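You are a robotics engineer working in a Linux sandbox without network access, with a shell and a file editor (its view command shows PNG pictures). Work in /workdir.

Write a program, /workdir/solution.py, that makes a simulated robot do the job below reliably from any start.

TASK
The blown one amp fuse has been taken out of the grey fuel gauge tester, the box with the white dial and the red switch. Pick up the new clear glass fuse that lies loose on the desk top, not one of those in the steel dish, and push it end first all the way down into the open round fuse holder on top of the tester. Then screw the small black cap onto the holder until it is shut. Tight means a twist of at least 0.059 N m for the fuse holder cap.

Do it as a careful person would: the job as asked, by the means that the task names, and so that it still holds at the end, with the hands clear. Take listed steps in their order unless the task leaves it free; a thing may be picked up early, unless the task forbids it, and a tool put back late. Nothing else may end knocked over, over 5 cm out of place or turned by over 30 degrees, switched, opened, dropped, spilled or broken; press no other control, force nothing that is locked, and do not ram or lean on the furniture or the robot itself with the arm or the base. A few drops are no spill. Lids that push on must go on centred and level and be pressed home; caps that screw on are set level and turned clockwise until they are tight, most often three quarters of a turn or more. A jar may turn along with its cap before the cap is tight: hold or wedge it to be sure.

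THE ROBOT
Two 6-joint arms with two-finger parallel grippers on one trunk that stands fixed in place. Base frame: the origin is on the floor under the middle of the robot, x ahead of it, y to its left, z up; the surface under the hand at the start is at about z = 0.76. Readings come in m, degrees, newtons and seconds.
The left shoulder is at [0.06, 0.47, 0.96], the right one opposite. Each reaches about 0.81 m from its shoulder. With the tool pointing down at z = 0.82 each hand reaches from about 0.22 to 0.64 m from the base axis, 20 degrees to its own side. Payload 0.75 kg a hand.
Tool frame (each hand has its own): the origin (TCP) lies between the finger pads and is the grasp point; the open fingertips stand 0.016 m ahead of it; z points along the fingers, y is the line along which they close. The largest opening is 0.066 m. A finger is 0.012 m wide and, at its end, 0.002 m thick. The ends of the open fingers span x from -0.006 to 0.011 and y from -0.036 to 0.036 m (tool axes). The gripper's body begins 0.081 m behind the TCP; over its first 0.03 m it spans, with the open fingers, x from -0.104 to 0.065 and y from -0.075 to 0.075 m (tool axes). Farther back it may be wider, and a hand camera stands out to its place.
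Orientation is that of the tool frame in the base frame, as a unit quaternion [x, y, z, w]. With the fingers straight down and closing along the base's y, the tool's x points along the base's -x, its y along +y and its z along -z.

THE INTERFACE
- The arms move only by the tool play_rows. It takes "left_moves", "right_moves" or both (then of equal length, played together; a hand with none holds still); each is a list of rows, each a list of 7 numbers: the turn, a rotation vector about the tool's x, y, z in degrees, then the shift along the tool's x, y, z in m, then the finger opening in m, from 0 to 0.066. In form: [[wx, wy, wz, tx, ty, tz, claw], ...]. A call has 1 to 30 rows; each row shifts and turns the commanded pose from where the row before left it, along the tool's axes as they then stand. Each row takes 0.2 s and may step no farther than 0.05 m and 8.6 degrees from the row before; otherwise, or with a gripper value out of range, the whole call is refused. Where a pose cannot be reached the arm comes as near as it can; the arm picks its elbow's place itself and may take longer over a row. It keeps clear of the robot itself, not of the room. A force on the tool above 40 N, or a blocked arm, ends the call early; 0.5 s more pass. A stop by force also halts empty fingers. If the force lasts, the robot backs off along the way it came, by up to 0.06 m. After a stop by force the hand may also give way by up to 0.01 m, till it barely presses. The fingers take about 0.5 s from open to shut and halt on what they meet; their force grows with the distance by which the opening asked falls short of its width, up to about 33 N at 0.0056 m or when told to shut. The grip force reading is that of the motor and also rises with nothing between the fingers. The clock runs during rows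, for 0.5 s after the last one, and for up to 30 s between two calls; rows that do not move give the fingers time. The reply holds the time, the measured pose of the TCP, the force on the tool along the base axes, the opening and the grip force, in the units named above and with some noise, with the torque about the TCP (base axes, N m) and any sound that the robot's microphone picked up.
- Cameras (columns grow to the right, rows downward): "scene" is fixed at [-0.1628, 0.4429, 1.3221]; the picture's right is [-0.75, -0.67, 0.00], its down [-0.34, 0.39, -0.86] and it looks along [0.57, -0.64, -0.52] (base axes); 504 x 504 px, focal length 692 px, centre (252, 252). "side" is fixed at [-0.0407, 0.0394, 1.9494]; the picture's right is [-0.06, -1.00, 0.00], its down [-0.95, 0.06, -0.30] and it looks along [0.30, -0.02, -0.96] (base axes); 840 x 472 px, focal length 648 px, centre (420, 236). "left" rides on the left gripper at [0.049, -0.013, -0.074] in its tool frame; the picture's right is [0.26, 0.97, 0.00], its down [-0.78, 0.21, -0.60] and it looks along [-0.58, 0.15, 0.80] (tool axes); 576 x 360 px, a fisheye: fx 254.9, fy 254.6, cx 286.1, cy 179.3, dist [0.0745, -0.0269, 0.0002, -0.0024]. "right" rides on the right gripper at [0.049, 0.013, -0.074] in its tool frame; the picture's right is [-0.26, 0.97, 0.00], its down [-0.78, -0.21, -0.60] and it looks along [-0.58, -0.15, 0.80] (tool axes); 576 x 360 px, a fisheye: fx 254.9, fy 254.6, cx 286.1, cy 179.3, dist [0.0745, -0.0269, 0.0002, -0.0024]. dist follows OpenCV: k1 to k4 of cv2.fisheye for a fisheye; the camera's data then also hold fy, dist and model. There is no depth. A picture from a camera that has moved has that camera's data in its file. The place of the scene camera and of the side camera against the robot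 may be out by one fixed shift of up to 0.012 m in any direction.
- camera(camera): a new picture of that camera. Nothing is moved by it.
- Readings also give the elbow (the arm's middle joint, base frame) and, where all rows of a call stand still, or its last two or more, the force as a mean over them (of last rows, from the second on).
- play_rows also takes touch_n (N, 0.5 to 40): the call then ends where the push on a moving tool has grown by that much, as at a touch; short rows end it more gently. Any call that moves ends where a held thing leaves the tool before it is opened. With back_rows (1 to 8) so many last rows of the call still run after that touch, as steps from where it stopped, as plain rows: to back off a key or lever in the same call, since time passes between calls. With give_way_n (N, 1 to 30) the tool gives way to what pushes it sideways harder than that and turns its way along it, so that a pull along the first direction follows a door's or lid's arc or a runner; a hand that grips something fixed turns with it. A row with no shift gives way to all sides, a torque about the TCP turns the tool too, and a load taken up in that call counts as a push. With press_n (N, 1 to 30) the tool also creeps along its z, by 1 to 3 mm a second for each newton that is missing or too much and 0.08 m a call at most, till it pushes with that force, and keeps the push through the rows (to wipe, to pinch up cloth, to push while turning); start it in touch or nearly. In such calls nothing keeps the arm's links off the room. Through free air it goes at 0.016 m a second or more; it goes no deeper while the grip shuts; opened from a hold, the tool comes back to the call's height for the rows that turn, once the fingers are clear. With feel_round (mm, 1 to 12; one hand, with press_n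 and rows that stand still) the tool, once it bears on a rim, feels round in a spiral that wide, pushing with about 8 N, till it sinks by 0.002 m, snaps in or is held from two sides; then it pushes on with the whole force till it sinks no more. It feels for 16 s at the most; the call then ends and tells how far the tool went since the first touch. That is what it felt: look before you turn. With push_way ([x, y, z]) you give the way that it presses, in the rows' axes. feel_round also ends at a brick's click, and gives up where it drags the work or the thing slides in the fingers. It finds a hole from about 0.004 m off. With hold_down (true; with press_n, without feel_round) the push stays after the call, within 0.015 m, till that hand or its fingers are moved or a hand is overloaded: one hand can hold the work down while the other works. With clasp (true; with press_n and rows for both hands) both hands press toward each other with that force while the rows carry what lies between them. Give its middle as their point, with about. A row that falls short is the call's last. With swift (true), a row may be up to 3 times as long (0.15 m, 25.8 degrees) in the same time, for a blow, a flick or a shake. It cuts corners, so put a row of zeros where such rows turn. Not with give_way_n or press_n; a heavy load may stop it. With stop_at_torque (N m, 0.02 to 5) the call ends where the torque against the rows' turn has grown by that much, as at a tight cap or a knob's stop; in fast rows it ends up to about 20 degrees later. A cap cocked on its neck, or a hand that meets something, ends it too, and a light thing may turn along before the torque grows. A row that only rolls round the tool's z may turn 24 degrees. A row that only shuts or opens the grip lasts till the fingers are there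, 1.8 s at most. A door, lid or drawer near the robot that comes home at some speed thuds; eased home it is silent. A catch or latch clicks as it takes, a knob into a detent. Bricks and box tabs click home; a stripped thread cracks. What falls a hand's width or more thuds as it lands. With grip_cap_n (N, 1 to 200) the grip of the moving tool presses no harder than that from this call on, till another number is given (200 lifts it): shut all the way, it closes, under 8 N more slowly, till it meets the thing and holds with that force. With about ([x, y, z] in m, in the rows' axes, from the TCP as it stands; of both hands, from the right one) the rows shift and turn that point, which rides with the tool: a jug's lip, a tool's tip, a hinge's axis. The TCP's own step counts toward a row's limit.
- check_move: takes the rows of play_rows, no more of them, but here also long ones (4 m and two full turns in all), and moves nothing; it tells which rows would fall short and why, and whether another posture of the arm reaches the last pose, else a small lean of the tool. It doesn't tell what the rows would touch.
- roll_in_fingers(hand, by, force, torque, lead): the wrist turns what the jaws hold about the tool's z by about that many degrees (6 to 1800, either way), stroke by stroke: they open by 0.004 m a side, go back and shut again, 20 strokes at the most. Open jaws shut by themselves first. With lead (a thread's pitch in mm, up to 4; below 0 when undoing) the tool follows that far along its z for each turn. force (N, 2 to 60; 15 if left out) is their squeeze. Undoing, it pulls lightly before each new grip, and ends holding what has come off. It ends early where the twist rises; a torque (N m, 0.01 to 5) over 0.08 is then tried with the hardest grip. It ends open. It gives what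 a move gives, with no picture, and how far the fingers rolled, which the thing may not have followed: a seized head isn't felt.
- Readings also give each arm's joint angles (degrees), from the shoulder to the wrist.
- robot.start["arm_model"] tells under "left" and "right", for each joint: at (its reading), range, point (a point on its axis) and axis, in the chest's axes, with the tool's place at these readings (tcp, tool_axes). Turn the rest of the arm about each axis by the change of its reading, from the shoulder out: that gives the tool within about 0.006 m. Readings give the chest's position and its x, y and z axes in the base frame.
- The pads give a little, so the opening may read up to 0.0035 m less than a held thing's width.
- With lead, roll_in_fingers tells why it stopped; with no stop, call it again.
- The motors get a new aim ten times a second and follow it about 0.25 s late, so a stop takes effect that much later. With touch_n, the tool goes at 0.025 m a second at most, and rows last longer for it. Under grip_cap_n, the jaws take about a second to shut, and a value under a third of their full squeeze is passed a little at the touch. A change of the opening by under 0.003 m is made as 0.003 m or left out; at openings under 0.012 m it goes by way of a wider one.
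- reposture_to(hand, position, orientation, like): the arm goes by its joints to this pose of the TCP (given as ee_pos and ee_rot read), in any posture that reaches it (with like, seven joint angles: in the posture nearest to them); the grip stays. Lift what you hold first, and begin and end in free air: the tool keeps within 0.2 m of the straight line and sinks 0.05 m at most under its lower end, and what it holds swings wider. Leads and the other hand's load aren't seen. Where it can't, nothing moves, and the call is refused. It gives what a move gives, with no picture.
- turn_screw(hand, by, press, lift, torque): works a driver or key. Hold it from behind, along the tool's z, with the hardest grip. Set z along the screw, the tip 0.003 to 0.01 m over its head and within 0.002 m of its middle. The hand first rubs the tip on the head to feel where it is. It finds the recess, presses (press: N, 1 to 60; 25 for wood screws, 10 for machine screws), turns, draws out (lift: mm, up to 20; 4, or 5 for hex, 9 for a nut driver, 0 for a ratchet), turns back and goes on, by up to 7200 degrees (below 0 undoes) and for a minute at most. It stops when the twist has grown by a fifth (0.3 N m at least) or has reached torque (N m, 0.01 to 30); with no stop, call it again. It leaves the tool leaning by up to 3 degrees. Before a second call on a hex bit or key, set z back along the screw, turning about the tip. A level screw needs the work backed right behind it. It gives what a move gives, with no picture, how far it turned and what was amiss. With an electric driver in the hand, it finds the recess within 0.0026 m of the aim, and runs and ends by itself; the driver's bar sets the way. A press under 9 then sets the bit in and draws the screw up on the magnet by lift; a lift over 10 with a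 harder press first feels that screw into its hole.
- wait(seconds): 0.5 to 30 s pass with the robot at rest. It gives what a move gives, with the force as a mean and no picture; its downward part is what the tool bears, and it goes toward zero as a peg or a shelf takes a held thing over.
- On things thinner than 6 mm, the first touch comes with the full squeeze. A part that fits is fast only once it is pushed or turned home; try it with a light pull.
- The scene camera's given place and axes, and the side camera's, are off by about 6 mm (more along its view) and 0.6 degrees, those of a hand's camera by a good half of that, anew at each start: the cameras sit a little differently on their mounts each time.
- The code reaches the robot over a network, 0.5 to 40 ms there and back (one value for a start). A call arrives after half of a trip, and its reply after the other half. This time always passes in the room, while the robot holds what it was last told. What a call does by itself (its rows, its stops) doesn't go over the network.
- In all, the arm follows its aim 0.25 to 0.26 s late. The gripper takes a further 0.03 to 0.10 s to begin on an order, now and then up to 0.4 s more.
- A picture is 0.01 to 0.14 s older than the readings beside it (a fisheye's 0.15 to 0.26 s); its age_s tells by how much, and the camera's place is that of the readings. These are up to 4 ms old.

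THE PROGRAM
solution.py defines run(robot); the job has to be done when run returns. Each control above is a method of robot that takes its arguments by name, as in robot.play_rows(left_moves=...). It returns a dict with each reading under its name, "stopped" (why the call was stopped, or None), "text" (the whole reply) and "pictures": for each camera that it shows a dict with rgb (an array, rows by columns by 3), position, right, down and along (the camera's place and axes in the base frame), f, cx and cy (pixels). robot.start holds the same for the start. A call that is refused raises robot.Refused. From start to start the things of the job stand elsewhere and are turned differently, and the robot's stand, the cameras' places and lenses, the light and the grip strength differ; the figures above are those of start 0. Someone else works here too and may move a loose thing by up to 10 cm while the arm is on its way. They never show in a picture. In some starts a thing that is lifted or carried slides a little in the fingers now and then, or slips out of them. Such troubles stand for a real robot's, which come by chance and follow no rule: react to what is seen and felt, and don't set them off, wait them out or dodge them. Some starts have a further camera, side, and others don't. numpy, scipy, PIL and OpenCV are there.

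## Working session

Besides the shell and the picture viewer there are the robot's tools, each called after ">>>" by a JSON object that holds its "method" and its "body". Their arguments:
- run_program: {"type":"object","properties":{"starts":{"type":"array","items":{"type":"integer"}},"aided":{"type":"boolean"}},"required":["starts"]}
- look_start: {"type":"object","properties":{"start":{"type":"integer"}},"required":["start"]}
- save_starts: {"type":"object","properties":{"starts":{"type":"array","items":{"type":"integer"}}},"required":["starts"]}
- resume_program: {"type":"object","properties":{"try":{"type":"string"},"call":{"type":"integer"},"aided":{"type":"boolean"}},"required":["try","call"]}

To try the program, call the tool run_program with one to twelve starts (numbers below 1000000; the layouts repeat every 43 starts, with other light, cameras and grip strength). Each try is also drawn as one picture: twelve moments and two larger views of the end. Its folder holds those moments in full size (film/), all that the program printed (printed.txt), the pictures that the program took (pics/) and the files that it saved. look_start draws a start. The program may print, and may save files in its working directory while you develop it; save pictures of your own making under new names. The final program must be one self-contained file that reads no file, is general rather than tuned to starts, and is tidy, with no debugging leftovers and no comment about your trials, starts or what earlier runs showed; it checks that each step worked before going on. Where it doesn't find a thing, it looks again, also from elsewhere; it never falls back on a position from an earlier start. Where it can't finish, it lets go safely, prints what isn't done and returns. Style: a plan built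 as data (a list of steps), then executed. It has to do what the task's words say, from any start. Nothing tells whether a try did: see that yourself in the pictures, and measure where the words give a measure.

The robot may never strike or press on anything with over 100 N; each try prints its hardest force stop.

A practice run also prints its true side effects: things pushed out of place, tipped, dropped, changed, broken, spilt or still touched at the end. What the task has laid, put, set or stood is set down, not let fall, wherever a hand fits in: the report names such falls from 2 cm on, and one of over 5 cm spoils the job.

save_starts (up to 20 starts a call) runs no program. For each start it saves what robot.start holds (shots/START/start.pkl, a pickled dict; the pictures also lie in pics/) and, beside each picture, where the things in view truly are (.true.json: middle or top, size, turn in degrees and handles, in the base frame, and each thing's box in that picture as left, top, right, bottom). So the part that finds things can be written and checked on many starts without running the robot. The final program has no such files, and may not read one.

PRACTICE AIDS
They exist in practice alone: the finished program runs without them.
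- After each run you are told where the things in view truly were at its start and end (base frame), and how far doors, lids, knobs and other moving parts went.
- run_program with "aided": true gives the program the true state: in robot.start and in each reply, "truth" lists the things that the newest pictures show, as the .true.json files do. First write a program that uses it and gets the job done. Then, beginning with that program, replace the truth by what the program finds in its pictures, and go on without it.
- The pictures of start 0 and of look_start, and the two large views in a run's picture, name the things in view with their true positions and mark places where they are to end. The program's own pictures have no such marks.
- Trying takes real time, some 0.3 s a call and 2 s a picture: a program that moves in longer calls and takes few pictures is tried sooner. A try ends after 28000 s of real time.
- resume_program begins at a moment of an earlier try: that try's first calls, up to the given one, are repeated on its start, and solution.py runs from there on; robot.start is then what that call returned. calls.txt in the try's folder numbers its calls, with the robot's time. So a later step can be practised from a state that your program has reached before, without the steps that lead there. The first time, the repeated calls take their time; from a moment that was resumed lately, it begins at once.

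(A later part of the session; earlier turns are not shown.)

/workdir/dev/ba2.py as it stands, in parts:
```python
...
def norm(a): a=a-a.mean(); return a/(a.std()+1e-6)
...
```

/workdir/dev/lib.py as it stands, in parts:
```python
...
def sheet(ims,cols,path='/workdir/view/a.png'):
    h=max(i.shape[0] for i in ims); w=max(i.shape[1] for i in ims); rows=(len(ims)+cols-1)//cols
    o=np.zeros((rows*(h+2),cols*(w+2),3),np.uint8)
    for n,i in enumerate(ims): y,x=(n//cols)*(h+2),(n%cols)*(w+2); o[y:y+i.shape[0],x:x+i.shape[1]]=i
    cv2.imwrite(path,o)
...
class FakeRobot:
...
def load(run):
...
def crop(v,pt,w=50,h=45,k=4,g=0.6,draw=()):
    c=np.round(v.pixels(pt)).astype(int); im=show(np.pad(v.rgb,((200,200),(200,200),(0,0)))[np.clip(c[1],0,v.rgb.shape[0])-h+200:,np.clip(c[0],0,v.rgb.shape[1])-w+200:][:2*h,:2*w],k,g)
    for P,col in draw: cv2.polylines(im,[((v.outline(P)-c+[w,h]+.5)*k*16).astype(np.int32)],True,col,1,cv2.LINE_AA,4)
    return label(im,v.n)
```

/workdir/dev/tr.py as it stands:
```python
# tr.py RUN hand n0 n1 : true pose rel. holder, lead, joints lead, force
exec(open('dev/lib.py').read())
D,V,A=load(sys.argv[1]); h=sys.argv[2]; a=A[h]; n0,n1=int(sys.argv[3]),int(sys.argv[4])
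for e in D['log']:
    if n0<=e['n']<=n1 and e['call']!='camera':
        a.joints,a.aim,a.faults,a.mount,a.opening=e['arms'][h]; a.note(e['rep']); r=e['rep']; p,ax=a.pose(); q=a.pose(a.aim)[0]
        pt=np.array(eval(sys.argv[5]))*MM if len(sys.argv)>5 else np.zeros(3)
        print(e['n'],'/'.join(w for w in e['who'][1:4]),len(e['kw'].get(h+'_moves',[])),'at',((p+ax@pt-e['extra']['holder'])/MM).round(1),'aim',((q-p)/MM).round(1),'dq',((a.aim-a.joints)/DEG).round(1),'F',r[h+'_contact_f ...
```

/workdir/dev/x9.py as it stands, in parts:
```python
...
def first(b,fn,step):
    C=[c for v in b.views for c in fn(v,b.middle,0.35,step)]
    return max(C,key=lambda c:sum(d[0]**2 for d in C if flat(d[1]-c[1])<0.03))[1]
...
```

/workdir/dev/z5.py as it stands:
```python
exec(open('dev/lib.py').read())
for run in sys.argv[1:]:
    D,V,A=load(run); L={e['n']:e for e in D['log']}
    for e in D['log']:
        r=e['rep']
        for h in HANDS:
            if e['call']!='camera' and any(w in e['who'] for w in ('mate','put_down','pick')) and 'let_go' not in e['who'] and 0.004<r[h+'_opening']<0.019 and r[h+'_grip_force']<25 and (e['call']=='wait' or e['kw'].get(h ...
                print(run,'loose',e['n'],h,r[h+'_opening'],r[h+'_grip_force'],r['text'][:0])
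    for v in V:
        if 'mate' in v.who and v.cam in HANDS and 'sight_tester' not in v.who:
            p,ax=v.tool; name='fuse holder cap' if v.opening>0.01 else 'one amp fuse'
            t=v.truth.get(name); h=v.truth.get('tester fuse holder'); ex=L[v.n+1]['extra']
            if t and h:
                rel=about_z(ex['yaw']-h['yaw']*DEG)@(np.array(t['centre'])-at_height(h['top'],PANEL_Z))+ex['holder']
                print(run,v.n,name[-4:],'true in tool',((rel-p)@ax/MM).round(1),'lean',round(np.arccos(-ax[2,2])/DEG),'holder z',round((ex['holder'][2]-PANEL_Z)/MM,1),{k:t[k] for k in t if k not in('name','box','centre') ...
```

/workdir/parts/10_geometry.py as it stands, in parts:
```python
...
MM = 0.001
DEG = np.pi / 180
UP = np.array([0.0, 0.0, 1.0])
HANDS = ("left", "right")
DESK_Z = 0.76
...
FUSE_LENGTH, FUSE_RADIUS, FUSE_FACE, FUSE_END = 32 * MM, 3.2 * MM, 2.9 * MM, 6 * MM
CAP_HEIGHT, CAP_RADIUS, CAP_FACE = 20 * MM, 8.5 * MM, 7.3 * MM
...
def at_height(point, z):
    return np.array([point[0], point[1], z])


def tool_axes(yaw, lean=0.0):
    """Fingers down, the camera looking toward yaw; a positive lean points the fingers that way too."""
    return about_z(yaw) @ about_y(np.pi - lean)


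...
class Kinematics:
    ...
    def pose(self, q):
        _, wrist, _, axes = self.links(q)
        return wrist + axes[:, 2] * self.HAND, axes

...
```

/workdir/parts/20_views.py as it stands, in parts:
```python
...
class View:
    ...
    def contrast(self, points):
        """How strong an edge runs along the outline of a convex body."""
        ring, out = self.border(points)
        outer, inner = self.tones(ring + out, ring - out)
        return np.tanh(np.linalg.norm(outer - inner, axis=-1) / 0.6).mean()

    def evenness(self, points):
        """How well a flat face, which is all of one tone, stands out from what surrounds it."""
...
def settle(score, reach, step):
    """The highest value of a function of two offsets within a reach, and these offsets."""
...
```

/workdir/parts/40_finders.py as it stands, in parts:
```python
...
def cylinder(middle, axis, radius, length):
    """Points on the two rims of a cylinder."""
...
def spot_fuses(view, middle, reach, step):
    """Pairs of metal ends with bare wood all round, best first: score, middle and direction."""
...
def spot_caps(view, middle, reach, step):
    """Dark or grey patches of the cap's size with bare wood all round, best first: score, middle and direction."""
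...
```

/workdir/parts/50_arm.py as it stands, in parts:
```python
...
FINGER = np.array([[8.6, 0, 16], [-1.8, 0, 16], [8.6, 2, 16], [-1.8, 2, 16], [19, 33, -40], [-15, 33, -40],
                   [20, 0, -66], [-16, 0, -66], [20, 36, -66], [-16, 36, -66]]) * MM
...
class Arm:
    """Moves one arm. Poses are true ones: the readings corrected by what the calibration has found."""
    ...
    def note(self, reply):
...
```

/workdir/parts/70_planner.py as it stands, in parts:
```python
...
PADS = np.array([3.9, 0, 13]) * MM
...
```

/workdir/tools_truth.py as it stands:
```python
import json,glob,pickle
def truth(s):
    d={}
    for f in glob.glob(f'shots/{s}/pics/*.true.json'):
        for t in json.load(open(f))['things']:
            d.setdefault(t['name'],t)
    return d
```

View /workdir/view/a.png

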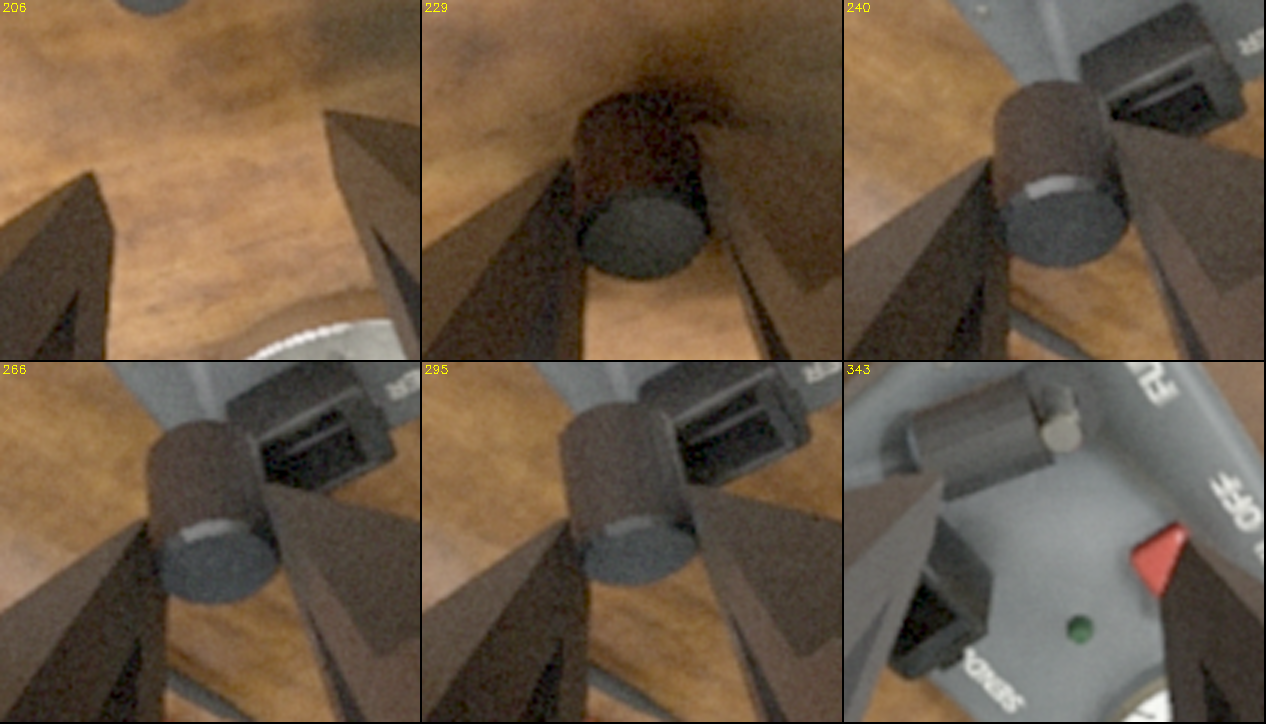

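```bash
cd /workdir && python3 dev/z5.py 025_start56 | cut -c1-220 | head -20; python3 dev/z6.py 025_start56; python3 dev/tr.py 025_start56 right 241 262 "[3,0,22]" | cut -c1-170
```

```text
025_start56 84 fuse true in tool [-0.1  0.1 21.1] lean 45 holder z 0.0 {'size': [0.006, 0.006, 0.032], 'yaw': -157.0, 'tilt': 1, 'foot_top_z': [0.852, 0.884]}
025_start56 236  cap true in tool [ 3.   0.2 12.7] lean 22 holder z -0.4 {'size': [0.017, 0.017, 0.02], 'yaw': -149.0, 'tilt': 37, 'foot_top_z': [0.873, 0.902]}
025_start56 240  cap true in tool [ 3.4 -0.5 15.1] lean 16 holder z -0.3 {'size': [0.017, 0.017, 0.02], 'yaw': -10.0, 'tilt': 2, 'foot_top_z': [0.868, 0.888]}
025_start56 262  cap true in tool [ 3.4  0.4 15.2] lean 22 holder z -0.3 {'size': [0.017, 0.017, 0.02], 'yaw': 105.0, 'tilt': 40, 'foot_top_z': [0.852, 0.881]}
025_start56 266  cap true in tool [ 4.6  0.2 18.3] lean 16 holder z -0.0 {'size': [0.017, 0.017, 0.02], 'yaw': -11.0, 'tilt': 7, 'foot_top_z': [0.863, 0.886]}
025_start56 291  cap true in tool [ 5.7  0.  20.4] lean 22 holder z -0.1 {'size': [0.017, 0.017, 0.02], 'yaw': 102.0, 'tilt': 50, 'foot_top_z': [0.847, 0.876]}
025_start56 295  cap true in tool [ 6.6 -0.1 20.9] lean 16 holder z -0.4 {'size': [0.017, 0.017, 0.02], 'yaw': -12.0, 'tilt': 17, 'foot_top_z': [0.86, 0.885]}
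025_start56 84 fuse 0.87 [0.5 0.4] 0.93 [0.4 0. ]
025_start56 240 cap 0.67 [1.  0.5] 0.76 [0.8 0.5] 0.61 [0.8 0.1]
025_start56 266 cap 0.65 [5.8 1.5] 0.64 [3.6 0.8] 0.48 [ 3.8 -0.4]
025_start56 295 cap 0.44 [3.9 1.5] 0.54 [4.4 1.4] 0.49 [ 6.5 -0.1]
241 follow/glide/mate 1 at [ 1.5  3.  49.2] aim [ 1.3 -1.  -4.3] dq [-0.4  0.3  0.2  0.8 -0.4 -0.5] F [-9.2, -12.3, 1.4] o 15.6 
242 follow/glide/lower 4 at [ 5.7  2.9 36. ] aim [ 0.8 -0.9 -4.8] dq [-0.3  0.1  0.8  0.6 -1.  -0.2] F [-7.8, -10.4, 2.3] o 15.6 
243 follow/shift/lower 1 at [ 6.4  3.4 34.7] aim [ 0.1 -1.2 -5.8] dq [-0.2  0.1  1.   0.5 -1.  -0.2] F [-4.4, -8.8, 3.9] o 15.6 
244 follow/shift/lower 1 at [ 7.2  4.5 34.4] aim [-0.9 -2.2 -7.8] dq [-0.2  0.1  1.2  0.6 -1.  -0.2] F [1.4, 3.4, 5.0] o 15.6 
245 follow/shift/lower 1 at [ 7.   4.3 30.9] aim [-1.4 -2.4 -6.5] dq [-0.2 -0.1  1.4  0.6 -0.9 -0.2] F [5.1, 6.2, 6.3] o 15.6 
246 follow/shift/lower 1 at [ 6.5  3.3 28. ] aim [-1.5 -1.9 -5.3] dq [-0.1 -0.1  1.2  0.6 -0.9 -0.2] F [5.0, 7.1, 5.4] o 15.6 
247 follow/shift/lower 1 at [ 6.   2.6 25.4] aim [-1.4 -1.1 -4.1] dq [-0.1 -0.1  1.   0.6 -0.8 -0.2] F [6.3, 9.1, 5.3] o 15.6 
248 follow/shift/lower 1 at [ 6.1  2.8 25. ] aim [-1.7 -1.  -5.1] dq [-0.1  0.   1.   0.5 -0.7 -0.1] F [4.1, 4.9, 5.3] o 15.6 
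249 follow/shift/lower 1 at [ 6.3  2.6 23.2] aim [-2.1 -0.6 -4.7] dq [-0.  -0.   1.   0.5 -0.8 -0.1] F [-6.6, -11.4, 2.5] o 15.6 
250 follow/shift/lower 1 at [ 6.3  3.2 22.3] aim [-2.3 -0.8 -5.2] dq [-0.   0.   0.9  0.5 -0.7 -0.1] F [4.5, 6.9, 4.8] o 15.6 
251 follow/shift/lower 1 at [ 6.2  3.2 22.1] aim [-2.5 -0.7 -6.4] dq [ 0.   0.1  1.   0.5 -0.8 -0.2] F [0.7, -1.0, 5.1] o 15.6 
252 follow/shift/lower 1 at [ 6.4  3.6 21.8] aim [-2.9 -1.  -7.5] dq [ 0.   0.1  1.2  0.5 -0.9 -0.1] F [1.9, 3.4, 5.5] o 15.6 
253 follow/shift/lower 1 at [ 6.1  3.3 20.3] aim [-3.1 -0.8 -7.4] dq [ 0.1  0.2  1.1  0.4 -0.9 -0.1] F [5.1, 5.9, 5.4] o 15.6 
254 follow/shift/lower 1 at [ 6.5  3.9 19.4] aim [-3.6 -1.3 -7.9] dq [ 0.1  0.2  1.1  0.4 -0.7 -0.1] F [6.1, 9.4, 7.9] o 15.6 
255 follow/shift/lower 1 at [ 5.5  5.  19. ] aim [-2.9 -2.5 -8.9] dq [-0.   0.2  1.2  0.4 -0.7 -0.2] F [7.9, 11.7, 9.1] o 15.6 
256 follow/shift/lower 1 at [ 5.4  5.5 18.8] aim [ -2.8  -2.9 -10.1] dq [-0.   0.3  1.2  0.4 -0.7 -0.2] F [6.6, 11.2, 9.4] o 15.6 
257 follow/glide/lift 3 at [ 4.8  3.9 18.7] aim [ 0.   1.8 21.7] dq [-0.1 -2.3  0.4  0.6  0.2 -0.3] F [8.6, 12.5, -5.9] o 15.6 
258 follow/glide/lift 3 at [ 3.1  1.5 22.4] aim [ 1.4  3.9 25.9] dq [-0.1 -2.3 -0.3  0.6  0.3 -0.4] F [2.1, 3.7, -9.1] o 15.6 
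259 follow/glide/lift 3 at [ 3.1  1.3 29. ] aim [ 1.2  3.7 27.4] dq [-0.1 -2.7  0.3  0.6 -0.2 -0.3] F [-2.6, -2.9, -8.9] o 15.6 
260 follow/sweep/travel 18 at [-21.1 -11.4  49.2] aim [-1.  -0.4 19.2] dq [-0.  -2.6  1.2  0.3 -0.3 -0.7] F [11.7, 26.9, -5.1] o 15.6 
261 views_of/fuse_lean/mate 0 at [-21.2 -11.6  49.5] aim [-0.9 -0.2 18.9] dq [-0.1 -2.5  1.1  0.4 -0.3 -0.5] F [10.7, 25.6, -3.1] o 15.6 
```

View /workdir/view/a.png

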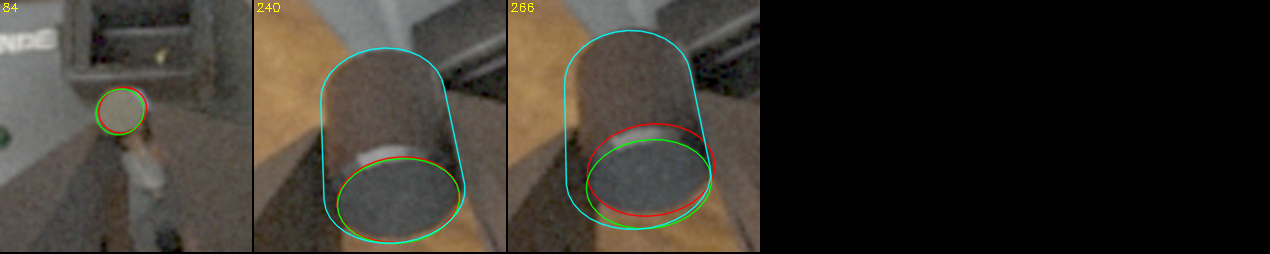

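```bash
cd /workdir && cat > dev/slide.py <<'E'
# slide.py RUN : true in-tool pose of the held thing for each call, printed where it changes
exec(open('dev/lib.py').read())
import os
for run in sys.argv[1:]:
  for f in sorted(glob.glob(f'/workdir/runs/{run}*/log.pkl')):
    run=f.split('/')[3]+'/'
    D=pickle.load(open(f,'rb')); fr=FakeRobot(D['start']); A={h:Arm(fr,h) for h in HANDS}; ref={}; out=[]; held={'one amp fuse':0,'fuse holder cap':0}; tl=0
    for e in D['log']:
        r=e['rep']; T={t['name']:t for t in r.get('truth',[])}
        for h in HANDS:
            a=A[h]; a.joints,a.aim,a.faults,a.mount,a.opening=e['arms'][h]
            if h+'_opening' not in r: continue
            a.note(r)
            if not any(w in e['who'] for w in ('mate','put_down','pick')) : continue
            if r[h+'_grip_force']<15 or r[h+'_opening']<0.003: ref.pop(h,None); continue
            name='fuse holder cap' if 0.01<r[h+'_opening']<0.02 else 'one amp fuse'
            held[name]+=r['t']-tl
            if name not in T: continue
            p,ax=a.pose(); c=np.array(T[name]['centre'])
            if h not in ref: ref[h]=[c-p,ax,(c-p)@ax*0]; 
            g=ref[h][0]-ref[h][1]@([0,0,0.020] if name=='one amp fuse' else PADS)
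            loc=(c-p-g)@ax/MM
            if np.linalg.norm(loc-ref[h][2])>1.9:
                if ref[h][2].any(): out.append(f"{e['n']} {r['t']:.0f}s {name[-4:]} {e['who'][2:5]} rows {len(e['kw'].get(h+'_moves',[]))} d {(loc-ref[h][2]).round(1)} down {(-UP@ax).round(2)} tilt {T[name]['tilt']} z {c[2]}")
            ref[h][2]=loc
        tl=r['t']
    print(run,{k[-4:]:round(v) for k,v in held.items()},*out,sep='\n  ')
E
python3 dev/slide.py 025_start56 022_start5 | cut -c1-190 | head -50
```

```text
Traceback (most recent call last):
  File "/workdir/dev/slide.py", line 26, in <module>
    tl=r['t']
       ~^^^^^
KeyError: 't'
```

```bash
cd /workdir && sed -i "s/        tl=r\['t'\]/        tl=r.get('t',tl)/" dev/slide.py && python3 dev/slide.py 025_start56 022_start5 | cut -c1-190 | head -50
```

```text
025_start56/
  {'fuse': 32, ' cap': 92}
  81 101s fuse ['sweep', 'travel', 'approach'] rows 18 d [ 0.4 -2.6  1.1] down [-0.7  -0.    0.71] tilt 2 z 0.886
  234 273s  cap ['sweep', 'travel', 'views_of'] rows 12 d [-1.5 -2.2  1.3] down [-0.37 -0.01  0.93] tilt 37 z 0.887
  237 279s  cap ['sweep', 'travel', 'approach'] rows 20 d [1.2 3.9 1.3] down [0.26 0.   0.97] tilt 2 z 0.887
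  260 300s  cap ['sweep', 'travel', 'views_of'] rows 18 d [-3.3 -2.7 -0.5] down [-0.37 -0.03  0.93] tilt 40 z 0.866
  263 306s  cap ['sweep', 'travel', 'approach'] rows 18 d [4.1 2.  2.8] down [0.26 0.02 0.97] tilt 6 z 0.885
  289 329s  cap ['sweep', 'travel', 'views_of'] rows 18 d [-1.6 -1.6  2.1] down [-0.37 -0.03  0.93] tilt 49 z 0.86
  292 335s  cap ['sweep', 'travel', 'approach'] rows 18 d [3.8 1.8 0.5] down [0.25 0.02 0.97] tilt 18 z 0.88
  309 348s  cap ['shift', 'lower', 'mate'] rows 1 d [ 1.2  0.1 -1.5] down [0.27 0.   0.96] tilt 38 z 0.831
022_start5/
  {'fuse': 33, ' cap': 113}
```

```bash
cd /workdir && cat > dev/p1.py <<'E'
exec(open('dev/lib.py').read())
ims=[]
for f in sorted(glob.glob('/workdir/runs/025*/log.pkl')):
    run=f.split('/')[3]
    D,V,A=load(run); last=None; k=0
    for v in V:
        if v.cam in HANDS and 'confirm' in v.who and 'search' not in v.who: last=v
        if v.cam in HANDS and v.who[1]=='pick' and v.opening>0.018 and v.n<400:
            p,ax=v.tool; cap=v.opening>0.025 and 'seat_cap' in v.who
            lean=np.arccos(-ax[2,2]); pt=PADS if cap else FINGER[0]+np.array([5*MM+6.4*MM*lean,0,FUSE_RADIUS])@tool_axes(0,lean)
            g=at_height(p+ax@pt,DESK_Z+(CAP_HEIGHT/2 if cap else FUSE_RADIUS))
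            m=measure_cap if cap else measure_fuse
            a=m(last,g,0.045); b=m(v,g,0.02); sp=(spot_caps(v,g,0.02,1.2*MM) if cap else spot_fuses(v,g,0.02,0.8*MM))
            print(run,v.n,'cap' if cap else 'fuse',round(lean/DEG),[round(float(s[0]),2) for s in sp],None if b is None or a is None else ((b[0]-a[0])/MM).round(1))
            if a: ims.append(crop(v,a[0],40,35,3,0.7,[(cylinder(a[0],a[1],*((CAP_RADIUS,CAP_HEIGHT) if cap else (FUSE_RADIUS,FUSE_LENGTH))),(0,255,0))]))
sheet(ims[:20],5)
E
python3 dev/p1.py
python3 - <<'E'
import pickle,glob,numpy as np
for f in sorted(glob.glob('/workdir/runs/02[1-5]*/log.pkl')):
    D=pickle.load(open(f,'rb')); first={}; out=set()
    for r in [D['start']]+[e['rep'] for e in D['log'] if e['n']>0]:
        for t in r.get('truth',[]):
            n=t['name']; c=np.array(t.get('centre',t.get('top')))
            if n in('test probe','test lead','one amp fuse','fuse holder cap') or 'tester' in n or 'needle' in n: continue
            first.setdefault(n,[]).append(c)
    for n,c in first.items():
        c=np.array(c); u=np.unique(c.round(2),axis=0)
        if np.ptp(c,axis=0).max()>0.01: out.add((n,len(u)))
    print(f.split('/')[3],out)
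E
```

```text
025_start55 51 fuse 46 [0.44] [2.9 4.1 0. ]
025_start55 207 cap 31 [0.64] [-0.2  0.3  0. ]
025_start56 51 fuse 46 [0.53] [ 0.9  0.4 -0. ]
025_start56 206 cap 16 [0.65] [-0.3  0.3  0. ]
025_start57 51 fuse 46 [0.42] [2.7 0.8 0. ]
025_start57 210 cap 17 [0.62] [0.3 0.  0. ]
025_start57 284 cap 17 [0.63] [0.5 0.1 0. ]
025_start58 53 fuse 46 [0.51] [3.5 0.8 0. ]
025_start58 204 cap 17 [0.67] [0.1 0.6 0. ]
025_start60 50 fuse 46 [0.35] [ 1.4  0.8 -0. ]
025_start60 200 cap 17 [0.63] [-0.3  0.1  0. ]
025_start61 51 fuse 46 [0.56] [ 1.9  0.4 -0. ]
025_start61 217 cap 17 [0.66] [-0.5  0.3  0. ]
025_start62 51 fuse 46 [0.47] [1.6 1.  0. ]
025_start62 235 cap 32 [0.61] [-1.  1.  0.]
025_start63 50 fuse 46 [0.52] [2.  0.2 0. ]
025_start63 202 cap 17 [0.64] [0.1 0.9 0. ]
021_start2 set()
022_start0 set()
022_start1 set()
022_start3 set()
022_start4 set()
022_start5 set()
022_start6 set()
023_start10 set()
023_start11 set()
023_start16 set()
023_start22 set()
023_start26 set()
023_start7 set()
023_start8 set()
023_start9 set()
024_start11 set()
024_start16 set()
024_start26 set()
024_start9 set()
025_start55 set()
025_start56 {('nut', 3), ('washer', 4), ('penlight battery', 2), ('nine volt battery', 2), ('ceramic resistor', 3)}
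025_start57 set()
025_start58 set()
025_start60 set()
025_start61 set()
025_start62 set()
025_start63 set()
```

View /workdir/view/a.png

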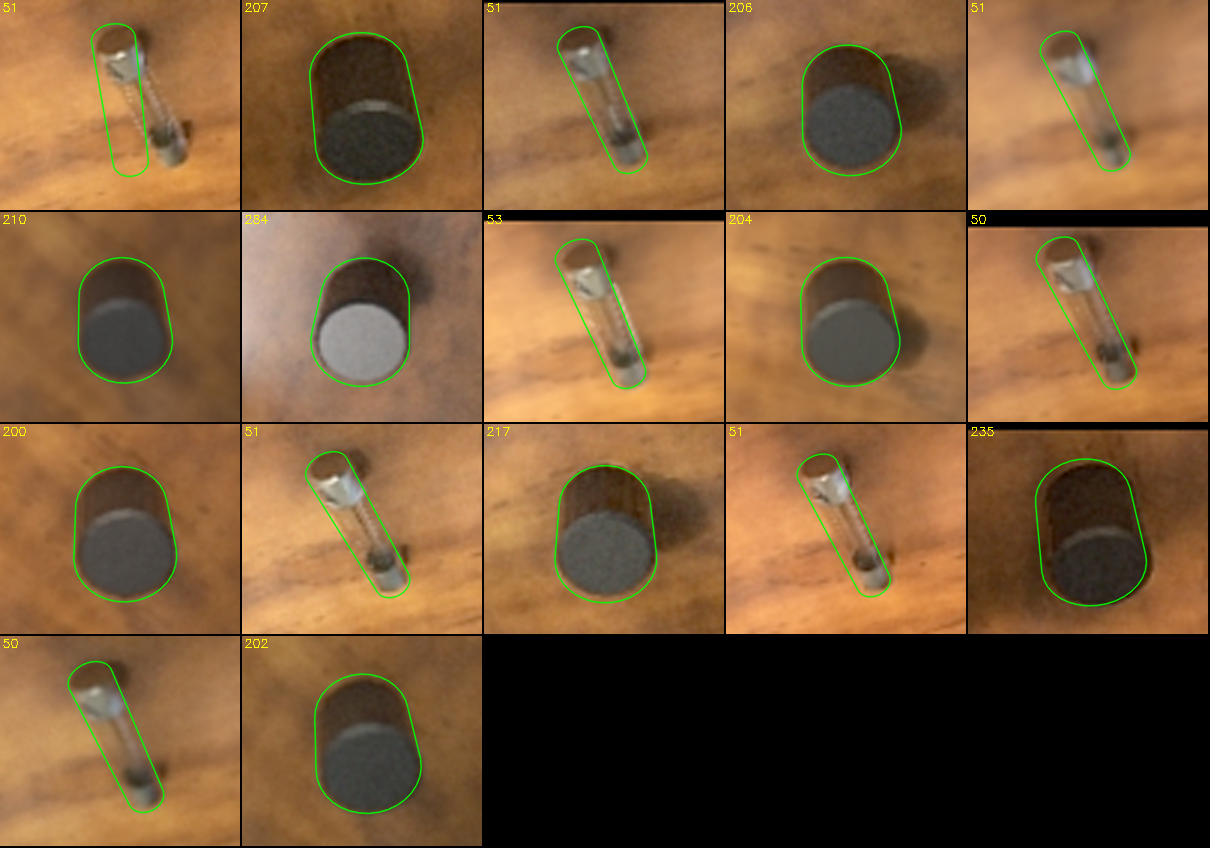

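```bash
cd /workdir && cat > dev/p2.py <<'E'
exec(open('dev/lib.py').read())
ims=[]
def fitin(v,mid,axis,cap,ways,reach):
    p,ax=v.tool; L,R,F=(CAP_HEIGHT,CAP_RADIUS,CAP_FACE) if cap else (FUSE_LENGTH,FUSE_RADIUS,FUSE_FACE)
    face=lambda x:cylinder(p+ax@(mid-axis*L/2+x@ways),ax@axis,F,0)
    body=lambda x:cylinder(p+ax@(mid+0.6*MM*axis+x@ways),ax@axis,R,L-1.2*MM)
    if cap: sc=lambda x:(v.contrast(face(x))+v.evenness(face(x))+v.contrast(body(x)))/3
    else: sc=lambda x:(v.contrast(face(x))+v.evenness(face(x)))/2
    c,o=settle(sc,reach,.5*MM); return c,o,face(o),body(o)
for f in sorted(glob.glob('/workdir/runs/02[45]*/log.pkl')+glob.glob('/workdir/runs/022_start5/log.pkl')):
    run=f.split('/')[3]
    D,V,A=load(run); ref=None; line=''
    for v in V:
        if v.cam not in HANDS: continue
        p,ax=v.tool; cap=v.opening>0.01
        if v.who[1]=='pick' and v.opening<0.018:
            lean=np.arccos(-ax[2,2])
            if cap: axis=-UP@ax*[1,0,1]; mid=PADS+axis*((p+ax@PADS)[2]-0.77)
            else:
                if lean<0.6: continue
                axis=np.array([-np.cos(lean),0,np.sin(lean)]); mid=np.array([0,0,20.5])*MM
            side=np.array([np.cross([0,1,0],axis),[0,1,0]])
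            c,o,fa,bo=fitin(v,mid,axis,cap,side,(4*MM,1.5*MM)); mid=mid+o@side; ref=(mid,axis,side)
            line+=f"\n{run} {'cap' if cap else 'fuse'} {v.n} {c:.2f} {(o/MM).round(1)} mid {(mid/MM).round(1)} |"
            ims.append(crop(v,p+ax@[0.008,0,0.012],36,36,2,0.5,[(fa,(0,0,255))]+[(bo,(0,255,0))]*cap))
        if v.who[1]=='hover' and 'mate' in v.who and ref:
            mid,axis,side=ref
            ways=np.array([axis,[0,1,0]]) if cap else side
            c,o,fa,bo=fitin(v,mid,axis,cap,ways,(9*MM if cap else 4*MM,1.5*MM))
            line+=f" {c:.2f} {(o/MM).round(1)}"
    print(line[1:200*4])
sheet(ims[:32],8)
E
python3 dev/p2.py | cut -c1-200
```

```text
024_start11 fuse 142 0.64 [-0.4  0.4] mid [-0.3  0.4 20.2] | 0.91 [0.2 0.1]
024_start11 cap 292 0.73 [-1.1  0.1] mid [ 2.5  0.1 12. ] | 0.86 [0.1 0. ] 0.84 [0.1 0. ]
024_start16 fuse 73 0.84 [-1.1  0.1] mid [-0.8  0.1 19.7] | 0.88 [ 0.1 -0.1] 0.88 [ 0.  -0.1] 0.83 [ 0.  -0.2] 0.89 [ 0.  -0.2] 0.85 [ 0.1 -0.2] 0.84 [ 0.  -0.2] 0.87 [ 0.1 -0.2] 0.87 [ 0.1 -0.2]
024_start16 fuse 374 0.82 [-0.6  0.1] mid [-0.4  0.1 20.1] | 0.96 [0.1 0. ] 0.98 [ 0.1 -0.1] 0.94 [ 0.1 -0.1]
024_start16 cap 535 0.67 [-0.9 -0.6] mid [ 2.9 -0.6 12.7] | 0.82 [0. 0.]
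024_start26 fuse 139 0.71 [0.1 0.2] mid [ 0.1  0.2 20.6] | 0.94 [ 0.2 -0.4] 0.83 [ 0.2 -0.5] 0.84 [ 0.4 -0.5]
024_start26 cap 292 0.61 [ 1.1 -0.1] mid [ 5.  -0.1 12.6] | 0.65 [-0.6  0.1]
024_start9 fuse 178 0.75 [0.6 0.5] mid [ 0.4  0.5 20.9] | 0.99 [ 0.  -0.5] 0.99 [ 0.  -0.5]
024_start9 cap 316 0.69 [-1.6  0.1] mid [ 1.8  0.1 11.6] |
024_start9 cap 389 0.75 [-0.6  0.2] mid [ 3.   0.2 12.1] | 0.82 [0.2 0. ]
025_start55 fuse 75 0.84 [-0.1  0.5] mid [-0.1  0.5 20.4] | 0.67 [0.2 0. ]
025_start55 cap 228 0.83 [-0.8 -0.5] mid [ 3.  -0.5 12.9] | 0.77 [-0.2  0. ]
025_start56 fuse 76 0.73 [0.1 0.8] mid [ 0.1  0.8 20.6] | 0.88 [ 0.4 -0.4]
025_start56 cap 229 0.73 [-0.1  0.4] mid [ 3.5  0.4 12.1] | 0.72 [ 2.1 -0.1] 0.68 [ 6.8 -0.2] 0.48 [ 8.6 -0.8]
025_start57 fuse 77 0.75 [0.4 0.8] mid [ 0.3  0.8 20.8] | 0.81 [ 0.1 -0.5]
025_start57 cap 233 0.57 [-2.5 -0.1] mid [ 1.2 -0.1 12.4] |
025_start57 cap 308 0.72 [-1.   0.1] mid [ 2.6  0.1 12. ] | 0.78 [ 0.1 -0.1]
025_start58 fuse 79 0.82 [-0.1  0.5] mid [-0.1  0.5 20.4] | 0.88 [ 0.2 -0.5]
025_start58 cap 225 0.66 [-2.5 -0.1] mid [ 1.5 -0.1 13.8] | 0.78 [ 0.1 -0.1]
025_start60 fuse 75 0.82 [0.1 0.2] mid [ 0.1  0.2 20.6] | 0.68 [ 0.4 -0.5]
025_start60 cap 224 0.72 [ 0.5 -0.1] mid [ 4.2 -0.1 12.2] | 0.77 [0.1 0. ]
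025_start61 fuse 76 0.78 [0.5 0.8] mid [ 0.4  0.8 20.9] | 0.79 [-0.1 -0.5] 0.83 [-0.1 -0.5]
025_start61 cap 239 0.82 [-0.1  0.5] mid [ 3.5  0.5 11.8] | 0.77 [-0.1  0. ]
025_start62 fuse 75 0.77 [0.5 0.1] mid [ 0.4  0.1 20.9] | 0.92 [ 0.2 -0.2] 0.95 [ 0.2 -0.5]
025_start62 cap 259 0.83 [-3.  -0.6] mid [ 0.1 -0.6 12.4] | 0.87 [-0.2  0. ] 0.86 [-0.4  0. ] 0.87 [-0.4  0. ]
025_start63 fuse 73 0.76 [1. 0.] mid [ 0.7  0.  21.2] | 0.82 [ 0.  -0.5]
025_start63 cap 224 0.67 [-2.8 -0.8] mid [ 1.3 -0.8 13.9] | 0.87 [0.5 0. ]
```

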